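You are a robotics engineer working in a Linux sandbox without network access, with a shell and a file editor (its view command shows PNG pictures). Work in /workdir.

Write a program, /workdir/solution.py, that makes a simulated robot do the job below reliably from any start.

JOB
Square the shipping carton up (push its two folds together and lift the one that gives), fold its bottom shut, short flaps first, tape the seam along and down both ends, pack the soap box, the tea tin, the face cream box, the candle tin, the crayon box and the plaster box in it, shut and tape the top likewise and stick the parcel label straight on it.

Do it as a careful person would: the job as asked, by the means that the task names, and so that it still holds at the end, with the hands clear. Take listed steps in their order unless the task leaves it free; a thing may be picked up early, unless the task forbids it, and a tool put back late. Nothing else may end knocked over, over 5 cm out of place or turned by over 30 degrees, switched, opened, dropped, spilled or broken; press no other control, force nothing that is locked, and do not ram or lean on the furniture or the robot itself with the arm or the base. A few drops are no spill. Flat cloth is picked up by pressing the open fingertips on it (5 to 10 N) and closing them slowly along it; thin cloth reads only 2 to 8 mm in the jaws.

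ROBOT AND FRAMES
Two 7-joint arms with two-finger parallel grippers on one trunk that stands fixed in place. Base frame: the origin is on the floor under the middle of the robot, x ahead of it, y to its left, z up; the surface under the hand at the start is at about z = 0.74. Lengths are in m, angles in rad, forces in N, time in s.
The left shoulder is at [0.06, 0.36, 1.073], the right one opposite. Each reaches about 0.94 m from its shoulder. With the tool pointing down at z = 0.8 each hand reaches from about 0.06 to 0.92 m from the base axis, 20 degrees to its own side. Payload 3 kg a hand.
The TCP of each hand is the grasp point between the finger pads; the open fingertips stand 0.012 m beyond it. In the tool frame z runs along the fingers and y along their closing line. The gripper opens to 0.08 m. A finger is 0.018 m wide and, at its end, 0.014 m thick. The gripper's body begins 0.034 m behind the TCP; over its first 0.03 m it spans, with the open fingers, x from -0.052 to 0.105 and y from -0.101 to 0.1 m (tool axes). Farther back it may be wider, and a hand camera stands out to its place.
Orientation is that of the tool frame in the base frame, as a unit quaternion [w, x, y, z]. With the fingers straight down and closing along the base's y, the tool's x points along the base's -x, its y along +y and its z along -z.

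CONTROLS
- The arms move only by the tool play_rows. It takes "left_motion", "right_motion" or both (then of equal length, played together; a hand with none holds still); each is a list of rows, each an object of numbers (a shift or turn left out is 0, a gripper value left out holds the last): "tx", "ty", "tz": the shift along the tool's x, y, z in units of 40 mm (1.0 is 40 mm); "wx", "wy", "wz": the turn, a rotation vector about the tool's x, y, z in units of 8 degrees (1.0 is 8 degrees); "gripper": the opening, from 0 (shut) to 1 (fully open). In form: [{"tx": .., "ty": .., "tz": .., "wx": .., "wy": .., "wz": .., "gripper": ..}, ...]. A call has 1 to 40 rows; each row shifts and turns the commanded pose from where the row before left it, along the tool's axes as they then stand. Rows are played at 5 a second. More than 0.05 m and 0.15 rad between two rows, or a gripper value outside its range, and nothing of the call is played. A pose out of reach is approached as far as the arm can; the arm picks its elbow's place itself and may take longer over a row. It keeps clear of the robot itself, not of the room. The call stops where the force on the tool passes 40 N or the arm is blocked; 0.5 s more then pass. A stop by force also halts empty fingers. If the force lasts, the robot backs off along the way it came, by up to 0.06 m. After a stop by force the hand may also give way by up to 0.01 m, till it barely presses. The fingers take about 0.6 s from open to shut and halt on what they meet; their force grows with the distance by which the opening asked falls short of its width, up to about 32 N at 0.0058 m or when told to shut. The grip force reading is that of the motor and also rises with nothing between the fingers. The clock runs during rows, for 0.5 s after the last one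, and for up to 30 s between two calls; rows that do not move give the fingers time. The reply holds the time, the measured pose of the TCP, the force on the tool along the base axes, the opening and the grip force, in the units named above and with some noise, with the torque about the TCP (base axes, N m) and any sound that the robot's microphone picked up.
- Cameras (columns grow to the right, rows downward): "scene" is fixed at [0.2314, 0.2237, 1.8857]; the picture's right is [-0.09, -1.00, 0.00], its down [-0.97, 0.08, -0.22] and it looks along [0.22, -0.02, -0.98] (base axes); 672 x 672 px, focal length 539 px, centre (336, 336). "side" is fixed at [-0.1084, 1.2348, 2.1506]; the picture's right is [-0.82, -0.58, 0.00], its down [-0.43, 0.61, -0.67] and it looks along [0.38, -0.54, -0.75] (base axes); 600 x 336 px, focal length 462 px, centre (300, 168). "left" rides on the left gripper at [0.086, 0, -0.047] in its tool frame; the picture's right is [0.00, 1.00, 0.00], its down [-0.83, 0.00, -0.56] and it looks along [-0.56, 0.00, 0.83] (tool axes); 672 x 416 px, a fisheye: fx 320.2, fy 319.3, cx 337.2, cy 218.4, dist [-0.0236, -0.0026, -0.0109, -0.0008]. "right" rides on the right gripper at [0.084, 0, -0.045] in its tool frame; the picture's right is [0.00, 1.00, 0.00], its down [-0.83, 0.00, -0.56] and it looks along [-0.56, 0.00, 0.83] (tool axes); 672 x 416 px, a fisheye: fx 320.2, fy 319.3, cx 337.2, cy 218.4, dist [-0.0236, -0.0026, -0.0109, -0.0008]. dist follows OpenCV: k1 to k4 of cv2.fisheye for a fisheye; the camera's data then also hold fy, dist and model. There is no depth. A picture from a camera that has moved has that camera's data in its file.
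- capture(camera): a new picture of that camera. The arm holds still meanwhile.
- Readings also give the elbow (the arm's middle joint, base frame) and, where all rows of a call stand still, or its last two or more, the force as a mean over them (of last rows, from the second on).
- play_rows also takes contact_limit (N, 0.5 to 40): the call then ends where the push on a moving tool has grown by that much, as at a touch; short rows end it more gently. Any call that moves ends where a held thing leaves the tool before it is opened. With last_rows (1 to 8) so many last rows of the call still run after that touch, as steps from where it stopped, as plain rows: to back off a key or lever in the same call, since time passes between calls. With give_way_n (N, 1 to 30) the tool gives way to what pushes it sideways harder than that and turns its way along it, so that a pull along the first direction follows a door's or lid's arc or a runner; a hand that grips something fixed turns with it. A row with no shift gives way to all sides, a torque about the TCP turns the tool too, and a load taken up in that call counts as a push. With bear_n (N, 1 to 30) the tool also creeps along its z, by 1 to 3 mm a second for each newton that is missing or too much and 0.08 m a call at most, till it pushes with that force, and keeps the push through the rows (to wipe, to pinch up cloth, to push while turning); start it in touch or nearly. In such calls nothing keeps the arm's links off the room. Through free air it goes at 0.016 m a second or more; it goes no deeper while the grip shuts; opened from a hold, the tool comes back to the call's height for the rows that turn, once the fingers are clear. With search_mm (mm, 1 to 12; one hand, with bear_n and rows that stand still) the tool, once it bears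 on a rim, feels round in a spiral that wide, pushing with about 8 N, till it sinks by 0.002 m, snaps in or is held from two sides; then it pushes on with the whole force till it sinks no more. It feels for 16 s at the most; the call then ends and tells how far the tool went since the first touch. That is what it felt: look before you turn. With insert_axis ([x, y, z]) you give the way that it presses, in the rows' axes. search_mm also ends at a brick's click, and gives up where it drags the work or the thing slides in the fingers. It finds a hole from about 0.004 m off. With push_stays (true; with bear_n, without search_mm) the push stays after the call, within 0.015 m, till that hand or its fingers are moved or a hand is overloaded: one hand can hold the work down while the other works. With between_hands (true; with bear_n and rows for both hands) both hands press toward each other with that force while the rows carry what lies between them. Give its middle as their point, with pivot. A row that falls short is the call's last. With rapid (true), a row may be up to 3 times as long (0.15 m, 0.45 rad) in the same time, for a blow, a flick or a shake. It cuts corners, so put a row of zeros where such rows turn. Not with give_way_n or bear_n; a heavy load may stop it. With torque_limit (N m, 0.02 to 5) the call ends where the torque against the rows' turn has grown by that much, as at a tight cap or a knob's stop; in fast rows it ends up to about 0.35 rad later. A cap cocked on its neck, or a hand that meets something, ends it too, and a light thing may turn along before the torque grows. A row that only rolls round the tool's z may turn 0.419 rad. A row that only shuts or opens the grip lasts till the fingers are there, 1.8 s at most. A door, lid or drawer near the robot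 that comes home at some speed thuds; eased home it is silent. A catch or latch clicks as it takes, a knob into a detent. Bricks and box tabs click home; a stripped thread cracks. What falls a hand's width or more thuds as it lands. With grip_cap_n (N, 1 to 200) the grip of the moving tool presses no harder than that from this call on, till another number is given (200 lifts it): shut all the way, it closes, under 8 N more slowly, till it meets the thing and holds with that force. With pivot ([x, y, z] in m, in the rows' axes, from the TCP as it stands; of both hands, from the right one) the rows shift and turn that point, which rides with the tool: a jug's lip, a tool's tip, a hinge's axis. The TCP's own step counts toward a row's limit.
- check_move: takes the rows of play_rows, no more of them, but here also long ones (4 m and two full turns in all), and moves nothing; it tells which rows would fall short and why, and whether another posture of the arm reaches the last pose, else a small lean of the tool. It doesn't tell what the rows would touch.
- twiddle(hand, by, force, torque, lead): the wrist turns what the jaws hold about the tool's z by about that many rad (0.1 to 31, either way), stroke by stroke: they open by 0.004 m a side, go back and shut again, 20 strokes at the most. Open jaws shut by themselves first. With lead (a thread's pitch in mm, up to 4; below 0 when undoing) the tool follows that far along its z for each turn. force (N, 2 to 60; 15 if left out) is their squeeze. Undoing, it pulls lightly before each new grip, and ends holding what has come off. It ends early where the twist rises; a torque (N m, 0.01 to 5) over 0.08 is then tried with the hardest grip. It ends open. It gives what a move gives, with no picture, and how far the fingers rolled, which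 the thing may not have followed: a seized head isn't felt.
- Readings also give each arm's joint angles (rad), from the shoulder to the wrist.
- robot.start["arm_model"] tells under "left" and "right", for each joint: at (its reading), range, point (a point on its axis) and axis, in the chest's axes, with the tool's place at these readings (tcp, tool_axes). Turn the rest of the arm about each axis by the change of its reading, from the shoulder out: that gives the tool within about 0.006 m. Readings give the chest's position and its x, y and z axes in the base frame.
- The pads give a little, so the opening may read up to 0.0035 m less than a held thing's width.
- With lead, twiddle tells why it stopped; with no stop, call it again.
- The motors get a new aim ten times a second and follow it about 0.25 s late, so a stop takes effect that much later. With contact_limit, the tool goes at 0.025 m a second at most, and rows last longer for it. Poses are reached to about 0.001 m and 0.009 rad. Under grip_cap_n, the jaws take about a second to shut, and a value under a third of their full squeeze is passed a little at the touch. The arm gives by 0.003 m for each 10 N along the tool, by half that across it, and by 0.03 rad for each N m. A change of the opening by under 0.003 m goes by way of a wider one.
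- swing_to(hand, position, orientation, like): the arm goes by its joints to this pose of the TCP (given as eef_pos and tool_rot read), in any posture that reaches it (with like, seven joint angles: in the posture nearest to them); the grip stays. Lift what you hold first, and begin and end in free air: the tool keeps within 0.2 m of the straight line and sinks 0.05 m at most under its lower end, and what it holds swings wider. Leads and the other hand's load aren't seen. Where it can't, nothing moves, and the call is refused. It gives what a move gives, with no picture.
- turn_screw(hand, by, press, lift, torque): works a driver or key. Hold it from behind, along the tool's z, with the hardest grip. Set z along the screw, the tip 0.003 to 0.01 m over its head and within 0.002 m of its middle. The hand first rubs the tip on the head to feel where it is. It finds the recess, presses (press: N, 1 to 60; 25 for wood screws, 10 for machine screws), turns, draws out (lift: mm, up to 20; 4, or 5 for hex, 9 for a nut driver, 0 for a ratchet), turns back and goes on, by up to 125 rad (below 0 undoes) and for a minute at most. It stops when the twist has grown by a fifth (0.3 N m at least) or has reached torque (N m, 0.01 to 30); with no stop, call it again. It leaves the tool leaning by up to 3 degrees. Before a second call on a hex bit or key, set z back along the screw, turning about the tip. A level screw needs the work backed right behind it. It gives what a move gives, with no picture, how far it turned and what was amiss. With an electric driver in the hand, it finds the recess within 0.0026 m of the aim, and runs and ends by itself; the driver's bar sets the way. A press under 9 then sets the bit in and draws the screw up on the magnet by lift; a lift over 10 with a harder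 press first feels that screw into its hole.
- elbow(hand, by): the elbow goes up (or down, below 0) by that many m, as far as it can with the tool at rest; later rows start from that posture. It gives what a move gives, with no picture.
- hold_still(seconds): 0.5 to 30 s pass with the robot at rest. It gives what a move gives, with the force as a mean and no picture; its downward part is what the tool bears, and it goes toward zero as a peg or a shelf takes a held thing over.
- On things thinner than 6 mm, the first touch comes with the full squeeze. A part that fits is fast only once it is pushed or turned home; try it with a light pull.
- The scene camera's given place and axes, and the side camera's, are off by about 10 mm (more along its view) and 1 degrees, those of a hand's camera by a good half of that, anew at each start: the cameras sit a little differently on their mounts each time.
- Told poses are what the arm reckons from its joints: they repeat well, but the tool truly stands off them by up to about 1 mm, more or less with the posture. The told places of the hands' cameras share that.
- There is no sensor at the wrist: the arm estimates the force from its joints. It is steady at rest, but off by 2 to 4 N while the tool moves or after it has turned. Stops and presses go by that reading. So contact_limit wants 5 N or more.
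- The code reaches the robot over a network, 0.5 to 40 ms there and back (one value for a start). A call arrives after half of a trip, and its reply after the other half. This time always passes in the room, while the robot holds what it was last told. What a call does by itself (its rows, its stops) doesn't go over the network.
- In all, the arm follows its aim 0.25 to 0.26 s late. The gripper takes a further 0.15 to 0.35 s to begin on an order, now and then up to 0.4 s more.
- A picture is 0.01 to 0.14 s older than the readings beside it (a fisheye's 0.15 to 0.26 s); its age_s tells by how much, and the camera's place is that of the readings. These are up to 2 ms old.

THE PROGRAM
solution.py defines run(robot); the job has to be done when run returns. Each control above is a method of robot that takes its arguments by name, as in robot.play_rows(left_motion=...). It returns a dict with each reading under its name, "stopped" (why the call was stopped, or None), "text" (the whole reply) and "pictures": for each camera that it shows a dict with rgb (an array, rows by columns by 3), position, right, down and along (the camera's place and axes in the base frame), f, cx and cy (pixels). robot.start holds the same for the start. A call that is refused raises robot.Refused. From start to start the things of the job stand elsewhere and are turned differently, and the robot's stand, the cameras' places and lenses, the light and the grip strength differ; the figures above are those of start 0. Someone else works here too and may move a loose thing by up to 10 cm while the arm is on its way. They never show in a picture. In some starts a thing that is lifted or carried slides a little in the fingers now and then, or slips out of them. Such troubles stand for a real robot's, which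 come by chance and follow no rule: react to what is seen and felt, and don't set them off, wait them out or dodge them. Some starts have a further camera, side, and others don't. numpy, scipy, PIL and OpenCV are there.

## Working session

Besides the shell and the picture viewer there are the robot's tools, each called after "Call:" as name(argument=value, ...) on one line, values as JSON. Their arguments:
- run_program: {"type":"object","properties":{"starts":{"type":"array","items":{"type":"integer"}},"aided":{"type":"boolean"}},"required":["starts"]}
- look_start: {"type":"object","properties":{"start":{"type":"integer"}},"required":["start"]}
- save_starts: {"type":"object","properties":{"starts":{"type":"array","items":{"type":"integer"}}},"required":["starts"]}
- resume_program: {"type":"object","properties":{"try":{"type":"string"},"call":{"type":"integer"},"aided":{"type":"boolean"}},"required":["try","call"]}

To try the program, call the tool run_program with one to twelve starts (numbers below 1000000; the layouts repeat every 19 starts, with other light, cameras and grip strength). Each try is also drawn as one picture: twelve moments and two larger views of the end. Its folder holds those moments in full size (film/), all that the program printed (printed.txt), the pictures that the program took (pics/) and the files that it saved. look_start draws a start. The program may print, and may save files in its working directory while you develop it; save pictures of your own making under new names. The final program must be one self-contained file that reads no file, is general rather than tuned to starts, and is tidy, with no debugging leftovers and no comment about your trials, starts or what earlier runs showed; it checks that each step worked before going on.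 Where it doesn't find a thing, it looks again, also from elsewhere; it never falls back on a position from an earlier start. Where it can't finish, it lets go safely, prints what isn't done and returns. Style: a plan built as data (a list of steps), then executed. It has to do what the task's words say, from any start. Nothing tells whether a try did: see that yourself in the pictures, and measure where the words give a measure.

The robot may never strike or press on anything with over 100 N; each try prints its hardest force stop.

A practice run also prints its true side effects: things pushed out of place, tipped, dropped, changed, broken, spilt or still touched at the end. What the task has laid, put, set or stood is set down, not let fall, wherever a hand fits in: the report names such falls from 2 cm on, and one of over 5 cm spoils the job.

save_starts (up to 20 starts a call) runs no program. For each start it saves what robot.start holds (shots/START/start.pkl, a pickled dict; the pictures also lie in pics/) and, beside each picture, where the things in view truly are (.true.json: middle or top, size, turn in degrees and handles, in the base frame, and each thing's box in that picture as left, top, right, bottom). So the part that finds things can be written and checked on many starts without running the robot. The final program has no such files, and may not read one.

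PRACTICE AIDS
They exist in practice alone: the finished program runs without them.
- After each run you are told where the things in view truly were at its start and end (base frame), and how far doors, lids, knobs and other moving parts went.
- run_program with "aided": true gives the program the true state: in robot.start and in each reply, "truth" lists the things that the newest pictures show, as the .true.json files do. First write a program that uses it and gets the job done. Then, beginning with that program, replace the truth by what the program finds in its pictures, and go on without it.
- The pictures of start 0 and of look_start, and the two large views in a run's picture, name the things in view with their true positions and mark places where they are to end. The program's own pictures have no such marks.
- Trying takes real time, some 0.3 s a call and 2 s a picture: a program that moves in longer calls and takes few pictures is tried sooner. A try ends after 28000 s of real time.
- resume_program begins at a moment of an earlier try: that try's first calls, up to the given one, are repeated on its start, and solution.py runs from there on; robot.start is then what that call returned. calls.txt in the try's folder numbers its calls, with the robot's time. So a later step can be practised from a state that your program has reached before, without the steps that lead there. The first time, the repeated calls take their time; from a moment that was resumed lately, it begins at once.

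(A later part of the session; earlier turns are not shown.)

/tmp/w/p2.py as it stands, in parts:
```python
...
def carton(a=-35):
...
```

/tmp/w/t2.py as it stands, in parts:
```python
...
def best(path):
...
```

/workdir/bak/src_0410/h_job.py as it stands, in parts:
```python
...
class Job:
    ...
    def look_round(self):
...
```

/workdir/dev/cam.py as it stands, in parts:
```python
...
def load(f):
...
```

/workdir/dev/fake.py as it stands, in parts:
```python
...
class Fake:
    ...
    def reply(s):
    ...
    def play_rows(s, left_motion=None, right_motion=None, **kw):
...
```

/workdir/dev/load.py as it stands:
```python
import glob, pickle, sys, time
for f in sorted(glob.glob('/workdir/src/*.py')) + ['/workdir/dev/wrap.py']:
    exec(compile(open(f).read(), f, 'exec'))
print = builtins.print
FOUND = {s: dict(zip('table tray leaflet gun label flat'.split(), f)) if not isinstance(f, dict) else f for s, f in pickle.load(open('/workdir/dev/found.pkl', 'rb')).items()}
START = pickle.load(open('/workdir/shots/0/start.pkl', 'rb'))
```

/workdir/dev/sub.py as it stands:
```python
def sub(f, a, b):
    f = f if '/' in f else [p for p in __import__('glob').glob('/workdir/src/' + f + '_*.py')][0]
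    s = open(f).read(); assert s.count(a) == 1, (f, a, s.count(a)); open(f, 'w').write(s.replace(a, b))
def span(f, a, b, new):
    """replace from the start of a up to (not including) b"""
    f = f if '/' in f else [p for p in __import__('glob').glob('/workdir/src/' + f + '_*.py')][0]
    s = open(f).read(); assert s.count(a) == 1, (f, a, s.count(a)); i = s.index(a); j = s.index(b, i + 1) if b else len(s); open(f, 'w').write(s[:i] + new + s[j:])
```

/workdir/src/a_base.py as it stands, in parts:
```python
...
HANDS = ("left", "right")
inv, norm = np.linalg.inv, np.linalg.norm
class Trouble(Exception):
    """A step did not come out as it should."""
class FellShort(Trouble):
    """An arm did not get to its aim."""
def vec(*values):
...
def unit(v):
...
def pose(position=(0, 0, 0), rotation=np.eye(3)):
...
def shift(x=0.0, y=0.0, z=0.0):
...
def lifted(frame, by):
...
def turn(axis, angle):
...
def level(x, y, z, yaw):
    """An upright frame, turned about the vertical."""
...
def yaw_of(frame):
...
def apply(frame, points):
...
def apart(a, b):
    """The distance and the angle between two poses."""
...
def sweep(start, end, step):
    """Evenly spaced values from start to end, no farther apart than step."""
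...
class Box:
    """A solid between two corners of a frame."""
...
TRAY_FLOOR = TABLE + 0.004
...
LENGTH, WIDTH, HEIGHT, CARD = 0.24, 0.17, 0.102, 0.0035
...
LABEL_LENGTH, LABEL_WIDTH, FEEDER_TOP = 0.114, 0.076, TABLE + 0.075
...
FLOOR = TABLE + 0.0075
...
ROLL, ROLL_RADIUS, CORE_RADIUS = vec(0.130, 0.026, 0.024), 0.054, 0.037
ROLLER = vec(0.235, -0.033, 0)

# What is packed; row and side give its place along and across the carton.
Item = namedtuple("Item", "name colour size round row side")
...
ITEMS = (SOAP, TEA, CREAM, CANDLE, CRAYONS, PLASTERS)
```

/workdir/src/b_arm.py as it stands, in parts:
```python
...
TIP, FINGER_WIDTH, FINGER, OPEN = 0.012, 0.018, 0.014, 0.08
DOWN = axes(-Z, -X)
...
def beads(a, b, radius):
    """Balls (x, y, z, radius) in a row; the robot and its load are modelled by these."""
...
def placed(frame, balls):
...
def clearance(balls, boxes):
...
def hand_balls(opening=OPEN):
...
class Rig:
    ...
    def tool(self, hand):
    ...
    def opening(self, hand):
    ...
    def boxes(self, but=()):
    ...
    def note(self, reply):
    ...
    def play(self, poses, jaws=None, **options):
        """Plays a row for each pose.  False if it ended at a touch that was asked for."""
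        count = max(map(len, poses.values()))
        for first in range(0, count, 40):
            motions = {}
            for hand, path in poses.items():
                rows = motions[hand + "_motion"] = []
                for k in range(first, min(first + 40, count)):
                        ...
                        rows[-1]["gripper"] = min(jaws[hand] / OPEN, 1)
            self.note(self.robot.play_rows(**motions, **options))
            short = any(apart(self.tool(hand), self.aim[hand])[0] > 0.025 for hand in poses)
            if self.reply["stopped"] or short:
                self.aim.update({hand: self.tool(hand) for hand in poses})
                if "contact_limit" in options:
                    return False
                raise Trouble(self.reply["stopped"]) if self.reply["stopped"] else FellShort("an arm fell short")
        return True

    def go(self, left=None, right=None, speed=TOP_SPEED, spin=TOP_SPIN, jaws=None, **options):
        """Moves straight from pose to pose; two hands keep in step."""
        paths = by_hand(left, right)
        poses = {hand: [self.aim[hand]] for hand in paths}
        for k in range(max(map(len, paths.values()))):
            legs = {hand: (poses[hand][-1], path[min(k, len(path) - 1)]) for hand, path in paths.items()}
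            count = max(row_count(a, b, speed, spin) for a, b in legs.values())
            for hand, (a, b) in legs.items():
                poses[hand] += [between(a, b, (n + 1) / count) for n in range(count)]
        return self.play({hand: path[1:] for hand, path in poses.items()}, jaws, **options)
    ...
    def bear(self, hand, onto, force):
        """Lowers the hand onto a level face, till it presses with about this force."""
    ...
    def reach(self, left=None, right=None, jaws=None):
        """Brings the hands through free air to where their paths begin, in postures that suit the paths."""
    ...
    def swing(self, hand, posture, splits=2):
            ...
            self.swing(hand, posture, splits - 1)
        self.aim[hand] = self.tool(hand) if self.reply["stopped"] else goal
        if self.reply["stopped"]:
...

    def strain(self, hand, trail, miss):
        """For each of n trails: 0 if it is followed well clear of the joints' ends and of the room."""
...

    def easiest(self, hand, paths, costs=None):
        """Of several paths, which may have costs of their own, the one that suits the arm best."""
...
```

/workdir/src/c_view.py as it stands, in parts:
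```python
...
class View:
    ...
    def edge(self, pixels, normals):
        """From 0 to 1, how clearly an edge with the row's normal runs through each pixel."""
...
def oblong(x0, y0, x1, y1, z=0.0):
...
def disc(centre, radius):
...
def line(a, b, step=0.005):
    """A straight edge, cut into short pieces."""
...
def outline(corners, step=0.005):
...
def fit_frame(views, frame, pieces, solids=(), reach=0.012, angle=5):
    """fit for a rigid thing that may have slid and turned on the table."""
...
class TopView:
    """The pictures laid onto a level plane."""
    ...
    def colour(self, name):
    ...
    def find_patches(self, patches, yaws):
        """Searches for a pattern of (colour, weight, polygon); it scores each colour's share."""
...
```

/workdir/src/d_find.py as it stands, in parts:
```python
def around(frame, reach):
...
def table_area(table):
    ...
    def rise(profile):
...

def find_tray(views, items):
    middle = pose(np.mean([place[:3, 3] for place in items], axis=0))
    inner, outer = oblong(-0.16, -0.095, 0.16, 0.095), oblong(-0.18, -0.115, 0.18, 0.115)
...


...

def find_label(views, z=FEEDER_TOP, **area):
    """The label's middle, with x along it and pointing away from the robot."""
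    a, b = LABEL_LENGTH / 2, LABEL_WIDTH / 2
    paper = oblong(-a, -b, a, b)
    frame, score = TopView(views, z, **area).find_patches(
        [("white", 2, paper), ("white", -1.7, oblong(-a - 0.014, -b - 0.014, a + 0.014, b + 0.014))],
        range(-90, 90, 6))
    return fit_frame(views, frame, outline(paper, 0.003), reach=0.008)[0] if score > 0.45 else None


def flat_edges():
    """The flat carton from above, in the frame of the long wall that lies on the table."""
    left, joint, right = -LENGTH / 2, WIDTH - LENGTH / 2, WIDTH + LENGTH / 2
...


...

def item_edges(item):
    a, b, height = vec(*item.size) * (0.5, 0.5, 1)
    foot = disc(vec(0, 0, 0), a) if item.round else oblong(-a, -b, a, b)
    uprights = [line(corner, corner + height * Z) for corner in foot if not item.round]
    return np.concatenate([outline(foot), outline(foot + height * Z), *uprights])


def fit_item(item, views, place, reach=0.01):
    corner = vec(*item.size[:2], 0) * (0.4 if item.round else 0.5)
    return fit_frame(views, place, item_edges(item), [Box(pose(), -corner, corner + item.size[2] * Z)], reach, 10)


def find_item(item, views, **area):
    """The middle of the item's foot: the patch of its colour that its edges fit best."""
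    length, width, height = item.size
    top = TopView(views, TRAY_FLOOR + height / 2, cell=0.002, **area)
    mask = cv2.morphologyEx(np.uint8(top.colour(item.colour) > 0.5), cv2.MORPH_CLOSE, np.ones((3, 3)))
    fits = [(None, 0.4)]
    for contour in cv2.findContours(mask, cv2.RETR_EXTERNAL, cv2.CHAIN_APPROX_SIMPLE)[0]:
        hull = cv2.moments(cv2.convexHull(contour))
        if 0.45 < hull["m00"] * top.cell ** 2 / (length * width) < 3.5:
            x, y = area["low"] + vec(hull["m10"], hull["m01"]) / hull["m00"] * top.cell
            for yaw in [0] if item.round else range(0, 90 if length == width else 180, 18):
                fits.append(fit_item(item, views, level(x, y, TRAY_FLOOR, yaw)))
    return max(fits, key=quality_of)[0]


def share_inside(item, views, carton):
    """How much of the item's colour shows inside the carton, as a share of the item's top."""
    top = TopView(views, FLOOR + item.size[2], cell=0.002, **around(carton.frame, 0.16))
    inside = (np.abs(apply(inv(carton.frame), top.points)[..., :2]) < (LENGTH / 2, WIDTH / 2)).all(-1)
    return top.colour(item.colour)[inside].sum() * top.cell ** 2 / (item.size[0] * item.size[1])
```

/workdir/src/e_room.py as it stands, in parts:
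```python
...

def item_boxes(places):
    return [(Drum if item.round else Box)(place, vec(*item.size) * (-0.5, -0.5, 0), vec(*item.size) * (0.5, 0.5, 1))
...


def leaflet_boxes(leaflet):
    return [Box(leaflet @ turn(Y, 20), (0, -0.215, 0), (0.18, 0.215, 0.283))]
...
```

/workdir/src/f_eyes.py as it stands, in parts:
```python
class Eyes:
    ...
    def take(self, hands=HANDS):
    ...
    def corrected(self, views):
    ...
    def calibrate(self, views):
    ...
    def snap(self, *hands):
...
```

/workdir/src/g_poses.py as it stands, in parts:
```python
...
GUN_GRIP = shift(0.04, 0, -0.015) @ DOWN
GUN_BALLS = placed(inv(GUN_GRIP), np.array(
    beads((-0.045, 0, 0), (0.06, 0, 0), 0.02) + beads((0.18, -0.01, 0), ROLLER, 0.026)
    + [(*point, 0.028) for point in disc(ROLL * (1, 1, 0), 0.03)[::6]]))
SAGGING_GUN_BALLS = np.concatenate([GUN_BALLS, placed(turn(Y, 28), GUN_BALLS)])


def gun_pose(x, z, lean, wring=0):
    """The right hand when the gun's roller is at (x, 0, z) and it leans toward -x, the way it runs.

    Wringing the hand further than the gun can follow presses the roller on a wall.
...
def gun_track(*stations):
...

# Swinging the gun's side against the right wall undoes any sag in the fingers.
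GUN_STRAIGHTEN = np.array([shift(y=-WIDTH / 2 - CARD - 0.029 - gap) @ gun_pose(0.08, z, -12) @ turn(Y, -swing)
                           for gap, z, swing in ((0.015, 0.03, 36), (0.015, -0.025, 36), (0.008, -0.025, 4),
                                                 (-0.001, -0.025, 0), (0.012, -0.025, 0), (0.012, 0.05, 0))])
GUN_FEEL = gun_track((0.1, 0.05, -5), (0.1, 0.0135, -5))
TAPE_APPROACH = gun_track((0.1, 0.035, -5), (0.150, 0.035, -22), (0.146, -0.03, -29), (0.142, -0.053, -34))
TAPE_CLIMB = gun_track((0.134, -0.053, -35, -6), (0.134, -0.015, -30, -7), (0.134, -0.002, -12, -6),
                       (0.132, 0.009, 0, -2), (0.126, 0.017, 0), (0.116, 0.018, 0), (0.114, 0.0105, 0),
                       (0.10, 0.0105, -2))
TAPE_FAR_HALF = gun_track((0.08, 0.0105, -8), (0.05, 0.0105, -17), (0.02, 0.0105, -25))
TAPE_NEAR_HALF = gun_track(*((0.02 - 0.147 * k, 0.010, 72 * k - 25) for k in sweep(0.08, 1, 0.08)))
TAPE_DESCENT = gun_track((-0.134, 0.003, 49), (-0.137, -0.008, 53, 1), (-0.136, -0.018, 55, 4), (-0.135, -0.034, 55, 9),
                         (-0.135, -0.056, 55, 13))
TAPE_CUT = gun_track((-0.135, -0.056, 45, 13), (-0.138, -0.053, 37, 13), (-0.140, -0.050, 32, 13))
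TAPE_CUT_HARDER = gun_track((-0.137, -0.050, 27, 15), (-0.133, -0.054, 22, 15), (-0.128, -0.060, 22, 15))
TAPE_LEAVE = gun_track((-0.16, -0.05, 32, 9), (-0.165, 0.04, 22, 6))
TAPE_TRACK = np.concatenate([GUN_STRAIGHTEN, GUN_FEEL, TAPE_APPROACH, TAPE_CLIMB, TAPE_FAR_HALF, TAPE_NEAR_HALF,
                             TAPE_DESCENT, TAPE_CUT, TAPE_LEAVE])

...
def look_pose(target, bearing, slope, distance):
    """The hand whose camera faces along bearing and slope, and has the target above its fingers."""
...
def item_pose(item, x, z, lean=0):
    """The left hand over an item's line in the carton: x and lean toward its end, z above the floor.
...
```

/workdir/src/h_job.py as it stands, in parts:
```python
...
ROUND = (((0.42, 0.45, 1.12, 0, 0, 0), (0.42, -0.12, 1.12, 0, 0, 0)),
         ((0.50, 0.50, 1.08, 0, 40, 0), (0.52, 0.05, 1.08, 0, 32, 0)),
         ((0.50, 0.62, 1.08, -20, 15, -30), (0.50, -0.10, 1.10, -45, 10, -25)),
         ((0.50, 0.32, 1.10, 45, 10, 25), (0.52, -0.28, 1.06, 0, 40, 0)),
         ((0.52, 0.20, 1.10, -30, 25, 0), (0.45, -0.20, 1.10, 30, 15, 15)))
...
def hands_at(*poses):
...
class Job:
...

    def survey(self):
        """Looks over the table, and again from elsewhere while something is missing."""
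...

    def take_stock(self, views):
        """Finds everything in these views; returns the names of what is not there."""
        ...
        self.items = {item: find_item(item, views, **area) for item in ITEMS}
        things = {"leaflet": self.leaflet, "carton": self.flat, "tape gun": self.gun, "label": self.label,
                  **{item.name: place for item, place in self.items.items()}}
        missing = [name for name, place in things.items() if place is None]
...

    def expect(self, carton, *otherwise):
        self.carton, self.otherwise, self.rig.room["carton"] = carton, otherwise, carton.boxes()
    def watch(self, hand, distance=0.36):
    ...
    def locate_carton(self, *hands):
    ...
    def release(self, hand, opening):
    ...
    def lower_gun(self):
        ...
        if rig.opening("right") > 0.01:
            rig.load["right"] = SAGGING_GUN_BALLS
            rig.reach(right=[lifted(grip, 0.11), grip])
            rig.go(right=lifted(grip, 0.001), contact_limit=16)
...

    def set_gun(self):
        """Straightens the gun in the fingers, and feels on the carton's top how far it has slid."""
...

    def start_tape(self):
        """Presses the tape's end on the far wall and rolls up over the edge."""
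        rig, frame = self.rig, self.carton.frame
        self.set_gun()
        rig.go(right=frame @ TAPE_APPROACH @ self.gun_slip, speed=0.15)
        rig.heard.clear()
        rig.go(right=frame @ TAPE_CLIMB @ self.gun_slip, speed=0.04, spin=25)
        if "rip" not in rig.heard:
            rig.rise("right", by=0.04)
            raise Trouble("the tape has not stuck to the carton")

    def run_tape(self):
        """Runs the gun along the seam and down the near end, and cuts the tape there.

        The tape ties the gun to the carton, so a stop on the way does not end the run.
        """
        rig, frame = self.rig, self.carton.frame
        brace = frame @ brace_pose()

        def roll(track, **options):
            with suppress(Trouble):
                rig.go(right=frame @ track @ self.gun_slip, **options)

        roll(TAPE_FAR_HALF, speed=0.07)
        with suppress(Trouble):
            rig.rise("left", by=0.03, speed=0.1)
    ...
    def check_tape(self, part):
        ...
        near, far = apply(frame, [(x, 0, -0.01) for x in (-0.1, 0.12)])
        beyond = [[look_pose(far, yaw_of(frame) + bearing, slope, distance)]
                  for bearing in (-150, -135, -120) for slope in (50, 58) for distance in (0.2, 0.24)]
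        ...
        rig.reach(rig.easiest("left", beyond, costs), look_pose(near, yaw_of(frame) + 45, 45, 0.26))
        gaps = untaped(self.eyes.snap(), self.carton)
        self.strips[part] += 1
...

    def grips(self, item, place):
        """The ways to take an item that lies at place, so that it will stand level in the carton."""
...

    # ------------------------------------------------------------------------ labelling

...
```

```bash
cd /workdir; cp -r src bak/src_0815; cat > /tmp/e.py <<'E'
exec(open('/workdir/dev/sub.py').read())
# label
span('d', "def find_label(", "def flat_edges", '''def find_label(views, z=FEEDER_TOP, **area):
    """The label's middle, with x along it and pointing away from the robot."""
    a, b = LABEL_LENGTH / 2, LABEL_WIDTH / 2
    paper, surroundings = oblong(-a, -b, a, b), oblong(-a - 0.014, -b - 0.014, a + 0.014, b + 0.014)
    feeder = [("dark", 0.5, oblong(-0.03, y, 0.08, y + 0.016)) for y in (-0.058, 0.042) if z == FEEDER_TOP]
    frame, score = TopView(views, z, **area).find_patches(
        [("white", 2, paper), ("white", -1.7, surroundings), *feeder], range(-90, 90, 6))
    frame, quality = fit_frame(views, frame, outline(paper, 0.003), reach=0.008)
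    return frame if score > (1.2 if feeder else 0.45) and quality > 0.3 else None


''')
# stops
span('b', "            self.note(self.robot.play_rows(**motions, **options))", "    def go(", '''            self.note(self.robot.play_rows(**motions, **options))
            stop = self.reply["stopped"]
            if stop or any(apart(self.tool(hand), self.aim[hand])[0] > 0.025 for hand in poses):
                self.halt(poses)
                if "contact_limit" in options:
                    return False
                raise Trouble(stop) if stop else FellShort("an arm fell short")
        return True

    def halt(self, hands):
        """These hands stay where they got to.  A lost load also stops the other one, which takes up its aim again."""
        idle = {hand: [self.aim[hand]] for hand in HANDS
                if hand not in hands and "left the tool" in (self.reply["stopped"] or "")}
        self.aim.update({hand: self.tool(hand) for hand in (*hands, *idle)})
        if idle:
            self.play(idle)

''')
span('b', '''        self.aim[hand] = self.tool(hand) if self.reply["stopped"] else goal''', "    def strain(", '''        self.aim[hand], stop = goal, self.reply["stopped"]
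        if stop:
            self.halt([hand])
            raise Trouble(stop)

''')
# tape
span('g', "# Swinging the gun's side", "TAPE_CUT =", '''# Swinging the gun's side against the right wall undoes any sag in the fingers.
GUN_STRAIGHTEN = np.array([shift(y=-WIDTH / 2 - CARD - 0.029 - gap) @ gun_pose(x, z, -12) @ turn(Y, -swing)
                           for gap, x, z, swing in ((0.015, 0.08, 0.03, 36), (0.015, 0.08, -0.025, 36),
                                                    (0.008, 0.08, -0.025, 4), (-0.001, 0.08, -0.025, 0),
                                                    (0.012, 0.08, -0.025, 0), (0.012, 0.155, -0.025, 0))])
TAPE_APPROACH = gun_track((0.155, -0.028, -20), (0.142, -0.053, -34))
TAPE_CLIMB = gun_track((0.134, -0.053, -35, -6), (0.134, -0.015, -30, -7), (0.134, -0.002, -12, -6),
                       (0.132, 0.009, 0, -2), (0.126, 0.017, 0), (0.115, 0.018, 0))
TAPE_TOUCH = gun_pose(0.115, 0.0137, 0)
TAPE_FAR_HALF = gun_track((0.10, 0.0105, -2), (0.08, 0.0105, -8), (0.05, 0.0105, -17), (0.02, 0.0105, -25))
TAPE_NEAR_HALF = gun_track(*((0.02 - 0.147 * k, 0.010, 72 * k - 25) for k in sweep(0.08, 1, 0.08)))
TAPE_DESCENT = gun_track((-0.139, 0.004, 49), (-0.142, -0.008, 53), (-0.138, -0.016, 55, 1), (-0.135, -0.022, 55, 4),
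                         (-0.135, -0.036, 55, 9), (-0.135, -0.056, 55, 13))
''')
sub('g', """GUN_STRAIGHTEN, GUN_FEEL, TAPE_APPROACH, TAPE_CLIMB, TAPE_FAR_HALF, TAPE_NEAR_HALF,
""", """GUN_STRAIGHTEN, TAPE_APPROACH, TAPE_CLIMB, TAPE_FAR_HALF, TAPE_NEAR_HALF,
""")
span('h', "    def set_gun(self):", "    def run_tape(self):", '''    def start_tape(self):
        """Straightens the gun in the fingers, presses the tape's end on the far wall and rolls up over the edge."""
        rig, frame = self.rig, self.carton.frame
        rig.reach(right=frame @ TAPE_TRACK)
        rig.go(right=frame @ GUN_STRAIGHTEN[1:3], spin=20)
        rig.go(right=frame @ GUN_STRAIGHTEN[3], speed=0.03)
        rig.go(right=[*frame @ GUN_STRAIGHTEN[4:], *frame @ TAPE_APPROACH], speed=0.18)
        rig.heard.clear()
        handle = rig.opening("right")
        rig.go(right=frame @ TAPE_CLIMB, speed=0.04, spin=25)
        for _ in range(5):
            # A gun that has slid out of the fingers a little is still caught behind the edge.
            if apart(rig.tool("right"), rig.aim["right"])[1] > 0.9 or rig.opening("right") > handle + 0.0007:
                rig.rise("right", by=0.005, speed=0.02)
        if "rip" not in rig.heard:
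            rig.rise("right", by=0.04)
            raise Trouble("the tape has not stuck to the carton")

''')
sub('h', '''        roll(TAPE_FAR_HALF, speed=0.07)
''', '''        with suppress(Trouble):
            rig.bear("right", lifted(rig.aim["right"], -0.004), 8)
            self.gun_slip = shift(rig.tool("right")[2, 3] - (frame @ TAPE_TOUCH)[2, 3])
        roll(TAPE_FAR_HALF, speed=0.07)
''')
sub('h', '''            rig.load["right"] = SAGGING_GUN_BALLS
''', '')
sub('h', "SAGGING_GUN_BALLS", "GUN_BALLS")
span('g', "GUN_BALLS = placed", "\n\ndef gun_pose", '''GUN_SHAPE = np.array(beads((-0.045, 0, 0), (0.06, 0, 0), 0.02) + beads((0.18, -0.01, 0), ROLLER, 0.026)
                     + [(*point, 0.028) for point in disc(ROLL * (1, 1, 0), 0.03)[::6]])
GUN_BALLS = np.concatenate([placed(turn(Y, sag) @ inv(GUN_GRIP), GUN_SHAPE) for sag in (0, 28)])
''')
E
python3 /tmp/e.py; grep -n "item\.\(round\|size\|side\|row\)\|self.items\|ITEMS" src/*.py | cut -c1-170; cat dev/dry.py | head -70
```

```text
src/a_base.py:200:ITEMS = (SOAP, TEA, CREAM, CANDLE, CRAYONS, PLASTERS)
src/d_find.py:28:        [("wood", -3, inner), ("wood", 2, outer), ("grey", 0.5, inner), *((item.colour, 4, inner) for item in ITEMS)],
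src/d_find.py:171:    a, b, height = vec(*item.size) * (0.5, 0.5, 1)
src/d_find.py:172:    foot = disc(vec(0, 0, 0), a) if item.round else oblong(-a, -b, a, b)
src/d_find.py:173:    uprights = [line(corner, corner + height * Z) for corner in foot if not item.round]
src/d_find.py:178:    corner = vec(*item.size[:2], 0) * (0.4 if item.round else 0.5)
src/d_find.py:179:    return fit_frame(views, place, item_edges(item), [Box(pose(), -corner, corner + item.size[2] * Z)], reach, 10)
src/d_find.py:184:    length, width, height = item.size
src/d_find.py:192:            for yaw in [0] if item.round else range(0, 90 if length == width else 180, 18):
src/d_find.py:199:    top = TopView(views, FLOOR + item.size[2], cell=0.002, **around(carton.frame, 0.16))
src/d_find.py:201:    return top.colour(item.colour)[inside].sum() * top.cell ** 2 / (item.size[0] * item.size[1])
src/e_room.py:16:    return [(Drum if item.round else Box)(place, vec(*item.size) * (-0.5, -0.5, 0), vec(*item.size) * (0.5, 0.5, 1))
src/g_poses.py:163:    across, pitch = (0.030, 26) if item.side > 0 else (-0.029, -3)
src/g_poses.py:164:    return (shift(x * item.row, across, FLOOR - UPRIGHT_RIM + z) @ turn(Y, -lean * item.row)
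src/h_job.py:31:        self.items, self.taken = {}, set()
src/h_job.py:57:        self.items = {item: find_item(item, views, **area) for item in ITEMS}
src/h_job.py:59:                  **{item.name: place for item, place in self.items.items()}}
src/h_job.py:62:            self.tray = find_tray(views, self.items.values())
src/h_job.py:65:                             "items": item_boxes(self.items)}
src/h_job.py:538:        height, off = (item.size[2] - 0.008, -0.008) if item.side > 0 else (max(item.size[2] - 0.009, 0.015), 0.008)
src/h_job.py:540:        turns = range(0, 360, 15) if item.round else range(0, 360, 90) if item.side > 0 else (90, 270)
src/h_job.py:550:        rig.room["items"] = item_boxes({each: place for each, place in self.items.items() if each is not item})
src/h_job.py:551:        others, hand = rig.boxes(but=("tray", "table")), hand_balls(item.size[1] + 0.014)
src/h_job.py:552:        choices = list(self.grips(item, self.items[item]))
src/h_job.py:559:        rig, (length, width, height) = self.rig, item.size
src/h_job.py:561:        place = self.items[item] = self.locate(
src/h_job.py:562:            item.name, lambda views: find_item(item, views, **table_area(self.table)), self.items[item], "left")
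src/h_job.py:585:        rig, (_, width, height) = self.rig, item.size
src/h_job.py:597:        if item.row:
src/h_job.py:613:        del self.items[item]
src/h_job.py:711:    *(Step(f"pack the {item.name}", Job.pack, (item,)) for item in ITEMS),
"""dry.py [-v] starts: the plan on a kinematic robot, with things where they are expected"""
import sys, os; sys.path.insert(0, '/workdir/dev'); from fake import Fake
exec(open('/workdir/dev/load.py').read())
LAY = pickle.load(open('/workdir/dev/layouts.pkl', 'rb')); V = '-v' in sys.argv
exec(open('/workdir/dev/exe.py').read()); ANG = {}
def layout(n):
    if n in FOUND: return FOUND[n]
    T = LAY[n]; k = T.get('labelled carton'); lf = T.get('carton leaflet')
    exec(open('/workdir/dev/aid.py').read().split('def show_carton')[0], globals())
    it = true_items(T); tray = level(*np.mean([p[:2, 3] for p in it.values()], 0), .745, yaw_of(it[SOAP]) - 4)
    return dict(table=shift(*TABLES[n], TABLE), tray=tray, leaflet=level(*LEAF[n]), gun=true_gun(T), label=true_label(T), flat=true_flat(T))
def dry(n):
    f = layout(n); T = LAY[n]; worst = {}; cur = [None]
    def watch(s, e):
        for h, err in e.items():
            b = job.rig.arms[h].balls(s.q[h][None], np.concatenate([hand_balls(s.op[h]), job.rig.load[h] * (1, 1, 1, .4 if h == 'left' or 'label' in cur[0] else 1)]))[0]
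            o = HANDS[h == 'left']; ob = job.rig.arms[o].balls(s.q[o][None], np.concatenate([hand_balls(s.op[o]), job.rig.load[o]]))[0]
            vals = {h[0] + ' miss': .004 - np.max(err), 'arms': spacing(b, ob) - .005, **{h[0] + ' ' + k: clearance(b[12:], v) + (.003 if k == 'table' else 0 if k == 'items' else -.005) for k, v in job.rig.room.items() if v and k != 'carton' and not (k == 'tray' and 'pack' in cur[0]) and not (k == 'gun' and 'tape gun' in cur[0] and 'reach' not in cur[0]) and not (k == 'feeder' and 'label' in cur[0])}}
            for k, v in vals.items():
                if v < worst.get(k, (0,))[0]:
                    own = job.rig.arms[h].owner + [7] * 99; tag = ''
                    if k == 'arms': i, j = np.unravel_index((norm(b[:, None, :3] - ob[:, :3], axis=-1) - b[:, None, 3] - ob[:, 3]).argmin(), (len(b), len(ob))); tag = f'{h[0]}{own[i]}-{own[j]}'
                    elif 'miss' not in k: tag = own[12 + np.min([x.distance(b[12:, :3]) - b[12:, 3] for x in job.rig.room[k[2:]]], 0).argmin()]
                    worst[k] = (round(float(v), 3), tag, *[fr.lineno for fr in traceback.extract_stack() if 'h_job' in fr.filename])
    r = Fake(n, watch); job = Job(r)
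    job.eyes.take = lambda *h: job.rig.wait() or [0, 0]; job.eyes.calibrate = job.eyes.corrected = lambda v: v
    items = {i: level(*T[i.name]['centre'][:2], TRAY_FLOOR, 0 if i.round else T[i.name]['yaw']) for i in ITEMS}
    globals().update(TopView=lambda *a: 0, find_carton=lambda v, g, *o: g, handle_share=lambda *v: 1, untaped=lambda *a: [], share_inside=lambda *a: 1, fit_item=lambda i, v, p, r: (p, 1), find_item=lambda i, *a, **k: items[i],
                     **{'find_' + n: lambda *a, n=n, **k: f[n] if getattr(job, n) is None else getattr(job, n) for n in f})
    globals()['find_label'] = lambda v, z=None, **k: f['label'] if z is None else job.over_label_place(z - job.over_label_place(0)[2, 3])
    job.rig.force = lambda h: vec(0, 10 * own_side(h), 20) * r.calls
    jaws = job.rig.jaws; way0 = job.rig.way
    def way(h, *a):
        w = way0(h, *a)
        if '-w' in sys.argv and (w.swings or w.strain > .03): print('    way', h, [fr.lineno for fr in traceback.extract_stack() if 'h_job' in fr.filename], f'strain {w.strain:.2f}', 'SWING' if w.swings else '', w.trail[0].round(2), w.trail[-1].round(2))
        return w
    job.rig.way = way
    def fake_jaws(h, o):
        if o == 0: o = .022 if 'take the tape' in cur[0] else step.arguments[0].size[1] if 'pack' in cur[0] else .003 if 'bring' in cur[0] else 0
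        return jaws(h, o)
    job.rig.jaws = fake_jaws; go0 = job.rig.go
    job.rig.go = lambda *a, **k: go0(*a, **k) and 'contact_limit' not in k
    first, last = (int(os.environ.get(k, v)) for k, v in (('F', 0), ('L', 99)))
    for k, step in list(enumerate(PLAN))[first:last + 1]:
        if k == first and k: s, (r.q, r.op, r.aim) = pickle.load(open(f'/tmp/w/s{n}_{k}', 'rb')); restore(job, s); job.rig.wait()
        pickle.dump((state_of(job), (r.q, r.op, r.aim)), open(f'/tmp/w/s{n}_{k}', 'wb'))
        cur[0] = step.title; worst.clear(); t, sw, c = r.t, r.swings, time.process_time()
        try: step.action(job, *step.arguments); msg = ''
        except Trouble as e: msg = 'TROUBLE ' + str(e) + ' @' + str([fr.lineno for fr in traceback.extract_tb(sys.exc_info()[2]) if 'h_job' in fr.filename])
        bad = {k: v for k, v in worst.items() if v[0] < -.002}
        if V or bad or msg: print(n, k, step.title, f't={r.t - t:.0f} swings={r.swings - sw} cpu={time.process_time() - c:.1f}', bad or '', msg, xyyaw(job.carton.frame if job.carton else job.flat))
        if msg: break
    print(n, f'total t={r.t:.0f} swings={r.swings} calls={r.calls}', 'edge', f['table'][0, 3].round(2), 'work', xyyaw(job.work_spot()), flush=True)
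    return job
if __name__ == '__main__':
    for n in [int(a) for a in sys.argv[1:] if a[0] != '-']: job = dry(n)
```

```bash
cd /workdir; cat > /tmp/e.py <<'E'
exec(open('/workdir/dev/sub.py').read())
span('a', "# What is packed;", "ITEMS = (", '''
class Item(namedtuple("Item", "name colour size shape row side place", defaults=[None])):
    """A thing to be packed.  It is gripped across its second size; row and side say where it goes,
    along and across the carton; place is the middle of its foot."""

    def restings(self):
        """As it stands, and on each side that it may fall on."""
        length, width, height = self.size
        sizes = [(length, height, width)] + [(height, width, length)] * (length > width)
        return [self] + [self._replace(size=size, shape=self.shape.replace("tin", "lying tin")) for size in sizes]

    def turns(self):
        """The turns after which it looks the same."""
        return range(0, 360, 15 if self.shape == "tin" else 90 if self.size[0] == self.size[1] else 180)

    def box(self):
        solid = Drum if self.shape == "tin" else Box
        return solid(self.place, vec(*self.size) * (-0.5, -0.5, 0), vec(*self.size) * (0.5, 0.5, 1))


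SOAP = Item("soap box", "yellow", (0.075, 0.048, 0.028), "box", 1, -1)
TEA = Item("tea tin", "green", (0.050, 0.050, 0.042), "tin", 1, 1)
CREAM = Item("face cream box", "pink", (0.048, 0.048, 0.042), "box", -1, 1)
CANDLE = Item("candle tin", "purple", (0.052, 0.052, 0.034), "tin", 0, 1)
CRAYONS = Item("crayon box", "orange", (0.078, 0.045, 0.020), "box", -1, -1)
PLASTERS = Item("plaster box", "blue", (0.070, 0.044, 0.026), "box", 0, -1)
''')
span('e', "def item_boxes(", "def leaflet_boxes", "")
span('d', "def item_edges(item):", "def share_inside", '''def item_edges(item):
    a, b, height = vec(*item.size) * (0.5, 0.5, 1)
    if item.shape == "lying tin":
        return np.concatenate([outline(apply(turn(X, 90), disc(vec(0, a, z), a))) for z in (-b, b)])
    foot = disc(vec(0, 0, 0), a) if item.shape == "tin" else oblong(-a, -b, a, b)
    uprights = [line(corner, corner + height * Z) for corner in foot if item.shape == "box"]
    return np.concatenate([outline(foot), outline(foot + height * Z), *uprights])


def fit_item(item, views, place, reach=0.01):
    half = vec(*item.size) / 2
    core = half * {"box": 1, "tin": (0.8, 0.8, 1), "lying tin": (0.8, 1, 0.8)}[item.shape]
    place, quality = fit_frame(views, place, item_edges(item), [Box(shift(z=half[2]), -core, core)], reach, 10)
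    return item._replace(place=place), quality


def find_item(restings, views, **area):
    """The item in its place: on the patch of its colour, and on the side, that its edges fit best."""
    fits = [(None, 0.4)]
    for item in restings:
        length, width, height = item.size
        top = TopView(views, TRAY_FLOOR + height / 2, cell=0.002, **area)
        mask = cv2.morphologyEx(np.uint8(top.colour(item.colour) > 0.5), cv2.MORPH_CLOSE, np.ones((3, 3)))
        for contour in cv2.findContours(mask, cv2.RETR_EXTERNAL, cv2.CHAIN_APPROX_SIMPLE)[0]:
            hull = cv2.moments(cv2.convexHull(contour))
            if 0.45 * length * width < hull["m00"] * top.cell ** 2 < 3.5 * math.prod(sorted(item.size)[1:]):
                x, y = area["low"] + vec(hull["m10"], hull["m01"]) / hull["m00"] * top.cell
                fits += [fit_item(item, views, level(x, y, TRAY_FLOOR, yaw)) for yaw in range(0, item.turns().step, 18)]
    return max(fits, key=quality_of)[0]


''')
sub('h', "self.items, self.taken = {}, set()", "self.items = {}  # those that are still to be packed, by name\n        self.tried, self.jumbled = set(), False")
sub('h', "{item: find_item(item, views, **area) for item in ITEMS}", "{item.name: find_item([item], views, **area) for item in ITEMS}")
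sub('h', '''"label": self.label,
                  **{item.name: place for item, place in self.items.items()}}''', '''"label": self.label, **self.items}''')
sub('h', "find_tray(views, self.items.values())", "find_tray(views, [item.place for item in self.items.values()])")
sub('d', '''def find_tray(views, items):
    middle = pose(np.mean([place[:3, 3] for place in items], axis=0))''', '''def find_tray(views, places):
    middle = pose(np.mean([place[:3, 3] for place in places], axis=0))''')
sub('h', '"items": item_boxes(self.items)}', '"items": [item.box() for item in self.items.values()]}')
span('h', "    def grips(self, item, place):", "    # ------------------------------------------------------------------------ labelling", '''    def grips(self, item):
        """The ways to take an item so that it will stand level in the carton."""
        height, off = (item.size[2] - 0.008, -0.008) if item.side > 0 else (max(item.size[2] - 0.009, 0.015), 0.008)
        facing = pose(rotation=item_pose(item, 0, 0)[:3, :3])
        away = np.cross(unit((item.place[:3, 3] - self.rig.arms["left"].shoulder) * (1, 1, 0)), Z)
        for lean, angle in itertools.product((0, 6, 12), item.turns()):
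            grip = item.place @ turn(Z, 90 + angle) @ shift(0, off * (item.size[0] > 0.04), height) @ facing
            yield lean, pose(grip[:3, 3], turn(away, lean)[:3, :3] @ grip[:3, :3])

    def best_grip(self, item):
        """The grip on the item that suits the arm and keeps clear of its neighbours, with a pose above it."""
        rig, self.items[item.name] = self.rig, item
        rig.room["items"] = [each.box() for each in self.items.values() if each is not item]
        others, hand = rig.boxes(but=("tray", "table")), hand_balls(item.size[1] + 0.014)
        leans, grips = zip(*self.grips(item))
        swept = np.array([[placed(lifted(grip, z), hand) for z in sweep(0, 0.09, 0.02)] for grip in grips])
        costs = [lean / 150 + 20 * max(0.002 - gaps.min(), 0) for lean, gaps in zip(leans, clearance(swept, others))]
        return rig.easiest("left", [[lifted(grip, 0.09), grip] for grip in grips], costs)

    def see_item(self, item):
        """Looks for an item from over the place where it was."""
        self.rig.reach(self.best_grip(self.items[item.name]), self.watch("right", 0.46),
                       jaws={"left": item.size[1] + 0.014})
        return find_item([item], self.eyes.snap("left"), **table_area(self.table)) or self.seek_item(item)

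    def seek_item(self, item):
        """Looks all over the table for an item that may have fallen, and then from close by."""
        rig, area = self.rig, table_area(self.table)
        views = self.eyes.corrected(self.look_round(vec(0, 0.05, 0.06)))
        found = find_item(item.restings(), views, **area)
        if found is None:
            raise Trouble(f"the {item.name} is not to be seen")
        for bearings in ((0, 20, -20, 50), (-70, -50, -90, -120)):
            rig.reach(left=self.vantage("left", found.place[:3, 3], bearings, (65, 78), (0.26, 0.32)))
            views += self.eyes.snap("left")
        return find_item(item.restings(), views[-2:], **around(found.place, 0.12)) or found

    def pick(self, item):
        """Lifts the item; returns how high over its foot it is held."""
        rig, place, (length, width, height) = self.rig, item.place, item.size
        over, grip = self.best_grip(item)

        def lower(jaws=None):
            rig.reach(left=[lifted(grip, 0.045), grip], jaws=jaws)
            rig.go(left=grip, contact_limit=8)

        lower({"left": width + 0.014})
        found, quality = fit_item(item, self.eyes.snap("left"), place, 0.02)
        if apart(rig.tool("left"), grip)[0] > 0.004 or apart(found.place, place)[0] > 0.007 or quality < 0.25:
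            raise Trouble(f"the {item.name} is not between the fingers")
        if abs(rig.jaws("left", 0) - width) > 0.008:
            raise Trouble(f"the {item.name} is not in the hand")
        spare = np.maximum(vec(length, 0, height) / 2 - 0.024, 0)
        rig.load["left"] = placed(inv(grip) @ lifted(place, height / 2), np.array(beads(-spare, spare, 0.03)))
        self.put_down["left"] = lambda: rig.opening("left") > 0.01 and lower()
        rig.go(left=over)
        return grip[2, 3] - place[2, 3]

    def inside(self, item, *stations):
        return [self.carton.frame @ item_pose(item, *station) for station in stations]

    def stow(self, item):
        """Takes the item and stands it in the carton, by feel; all the way by feel, once anything has fallen in."""
        rig, held = self.rig, self.pick(item)
        over = (0, max(0.19, held + 0.15))
        rig.reach(left=self.inside(item, over, (0.026, 0.04, 12), (-0.019, 0.04, -5)))
        self.locate_carton("right")
        if rig.opening("left") < 0.01:
            raise Trouble(f"the {item.name} has slipped out")
        down = self.inside(item, over, (0, held + 0.085), (0, held + 0.04), (0.026, held + 0.026, 12),
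                           (0.026, held - 0.005, 12))
        briskly = 2 if self.jumbled else 4
        rig.go(left=down[:briskly], speed=0.15)
        rig.go(left=down[briskly:], contact_limit=8)
        self.jumbled |= rig.opening("left") < 0.01
        self.release("left", item.size[1] + 0.012)

    def push_home(self, item):
        """Pushes the item on to its end of the carton, by opening the fingers behind it."""
        rig, height = self.rig, item.size[2]
        high, low = height + 0.024, min(height, max(height - 0.026, 0.03))
        rig.go(left=self.inside(item, (0.02, high, 10)), speed=0.1)
        rig.go(left=self.inside(item, (-0.019, high, -5)), speed=0.05, jaws={"left": 0})
        if rig.go(left=self.inside(item, (-0.019, low, -5), (0.008, low)), contact_limit=12):
            rig.jaws("left", OPEN)
        else:
            self.jumbled = True
        rig.go(left=self.inside(item, (0, high)), jaws={"left": 0.06})

    def lies_inside(self, item):
        self.rig.reach(self.inside(item, (0, 0.19)), self.watch("right", 0.46))
        return share_inside(item, self.eyes.snap("left"), self.carton) > 0.2

    def pack(self, item):
        again = item.name in self.tried
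        self.tried.add(item.name)
        if again and self.lies_inside(item):
            self.jumbled = True
        else:
            item = self.seek_item(item) if again else self.see_item(item)
            self.rig.reach(right=self.watch("right", 0.46))
            self.stow(item)
            if item.row and not self.jumbled:
                self.push_home(item)
            self.rig.go(left=self.inside(item, (0, max(self.rig.aim["left"][2, 3] - FLOOR, item.size[2]) + 0.025), (0, 0.19)))
            if not self.lies_inside(item):
                raise Trouble(f"the {item.name} is not seen in the carton")
        del self.items[item.name]

''')
span('h', "    def survey(self):", "    def take_stock", '''    def look_round(self, aside):
        views = []
        for stations in ROUND:
            self.rig.reach(*(pose(vec(x, y, z) + aside) @ turn(X, roll) @ turn(Z, yaw) @ turn(Y, pitch) @ DOWN
                             for x, y, z, yaw, pitch, roll in stations))
            views += self.eyes.take()
        return views

    def survey(self):
        """Looks over the table, and again from elsewhere while something is missing."""
        views = []
        for aside in ((0, 0, 0), (0.03, 0.07, -0.03), (-0.04, -0.04, 0.05)):
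            views += self.look_round(aside)
            missing = self.take_stock(self.eyes.calibrate(views))
            if not missing:
                return
        raise Trouble("not found: " + ", ".join(missing))

''')
sub('h', "    def expect(self, carton, *otherwise):", '''    def vantage(self, hand, target, bearings, slopes, distances):
        """A pose to look at the target from that suits the arm; earlier choices are preferred."""
        ways = [[look_pose(target, *choice)] for choice in itertools.product(bearings, slopes, distances)]
        gaps = [clearance(hands_at(*way), self.rig.boxes()) for way in ways]
        return self.rig.easiest(hand, ways, [10 * max(0.02 - gap, 0) + k / 500 for k, gap in enumerate(gaps)])

    def expect(self, carton, *otherwise):''')
span('h', "        beyond = [[look_pose(far", "        gaps = untaped", '''        beyond = self.vantage("left", far, yaw_of(frame) + vec(-150, -135, -120), (50, 58), (0.2, 0.24))
        rig.reach(beyond, look_pose(near, yaw_of(frame) + 45, 45, 0.26))
''')
E
python3 /tmp/e.py; dev/lg 053_start2 17 18 | cut -c1-150 | head -50
```

```text
--- 053_start2
== 17 pack the soap box (call 329,cpu 80,05:55)
 #330 play5 t=577.3 L(.481,.241,.853) F(6,-2,3) o61.8 R(.445,-.184,1.124) F(-1,2,0) o80.1 | 
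ITEM soap (.482,.233,100) err [-1. -1.] 0
 #333 play1 t=579.3 L(.480,.241,.809) F(4,-2,2) o61.8 | 
 #334 play1 t=581.6 L(.480,.241,.763) F(2,1,-0) o61.8 | 
FINGERS 1 q.64
 #337 play1 t=583.8 L(.480,.241,.763) F(3,2,-1) o47.7 | soapb@l=-8,0,5 
 #338 play2 t=584.7 L(.480,.241,.852) F(2,1,-1) o47.7 | 
 #339 play12 t=587.6 L(.554,-.014,.940) F(2,2,-1) o47.7 | 
CARTON (.557,.013,-8) sk -0 [-48 -50 -44 -48] moved [3. 0.] err [-2. -4.] 0 0 4
 #342 play8 t=591.7 L(.579,-.019,.794) F(2,1,0) o47.7 | 
 #343 play1 t=593.6 L(.579,-.019,.767) F(0,-1,-1) o47.7 | STOP stopped in row 1 (left hand): the force on the tool changed by as much as was asked; th
 #344 play1 t=594.7 L(.579,-.019,.767) F(-2,-1,-1) o59.7 | soapb=580,-27,760,83,7 
 #345 play2 t=595.6 L(.573,-.017,.801) F(2,-0,-1) o59.7 | 
 #346 play4 t=597.4 L(.534,-.013,.801) F(0,-1,-1) o.0 | soapb@l=-6,50,37 
 #347 play5 t=598.9 L(.561,-.017,.776) F(0,-1,-2) o.0 | soapb@l=-8,37,16 
 #348 play1 t=600.4 L(.561,-.017,.777) F(0,-0,-1) o80.1 | soapb=638,-35,761,82,0 
 #349 play4 t=601.7 L(.552,-.015,.939) F(0,-0,-3) o60.0 | 
 #350 play1 t=602.5 L(.553,-.015,.939) F(0,0,-1) o60.0 | 
INSIDE .87
== 18 pack the tea tin (call 352,cpu 81,05:56)
 #353 play10 t=606.1 L(.469,.324,.868) F(-0,-1,-1) o63.9 R(.443,-.187,1.125) F(-1,2,0) o80.1 | 
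ITEM tea (.470,.332,-15) err [-1. -1.] -42
 #356 play1 t=608.0 L(.469,.324,.823) F(-1,-1,0) o63.9 | 
 #357 play1 t=610.3 L(.469,.324,.778) F(0,1,-0) o63.9 | 
FINGERS 1 q.60
 #360 play1 t=613.0 L(.469,.324,.779) F(1,2,0) o48.6 | teati@l=2,-1,16 pickin@l=-2,44,34 
 #361 play2 t=613.9 L(.469,.323,.868) F(2,2,-1) o48.6 | 
 #362 play12 t=616.8 L(.560,.042,.940) F(1,1,1) o48.6 | 
CARTON (.557,.012,-8) sk -1 [-48 -48 -44 -48] moved [1. 0.] err [-2. -4.] 0 0 2
 #365 play7 t=620.7 L(.586,.039,.809) F(0,0,1) o48.6 | 
 #366 play1 t=622.8 L(.587,.039,.781) F(2,1,-2) o48.6 | STOP stopped in row 1 (left hand): the force on the tool changed by as much as was asked; the 
 #367 play1 t=623.9 L(.587,.039,.781) F(2,1,-1) o62.7 | teati=592,49,767,111,7 
 #368 play2 t=624.8 L(.581,.039,.815) F(2,1,-1) o62.7 | 
 #369 play4 t=626.6 L(.542,.045,.815) F(2,1,-2) o.0 | teati@l=-10,53,44 
 #370 play5 t=628.1 L(.569,.041,.791) F(0,2,-2) o.0 | teati@l=-0,38,25 
 #371 play1 t=629.4 L(.569,.041,.791) F(-0,2,-2) o79.8 | teati=649,42,768,111,0 
 #372 play4 t=630.7 L(.561,.042,.940) F(1,1,-1) o61.8 | 
 #373 play1 t=631.4 L(.561,.042,.940) F(2,0,-1) o61.8 | 
INSIDE .49
```

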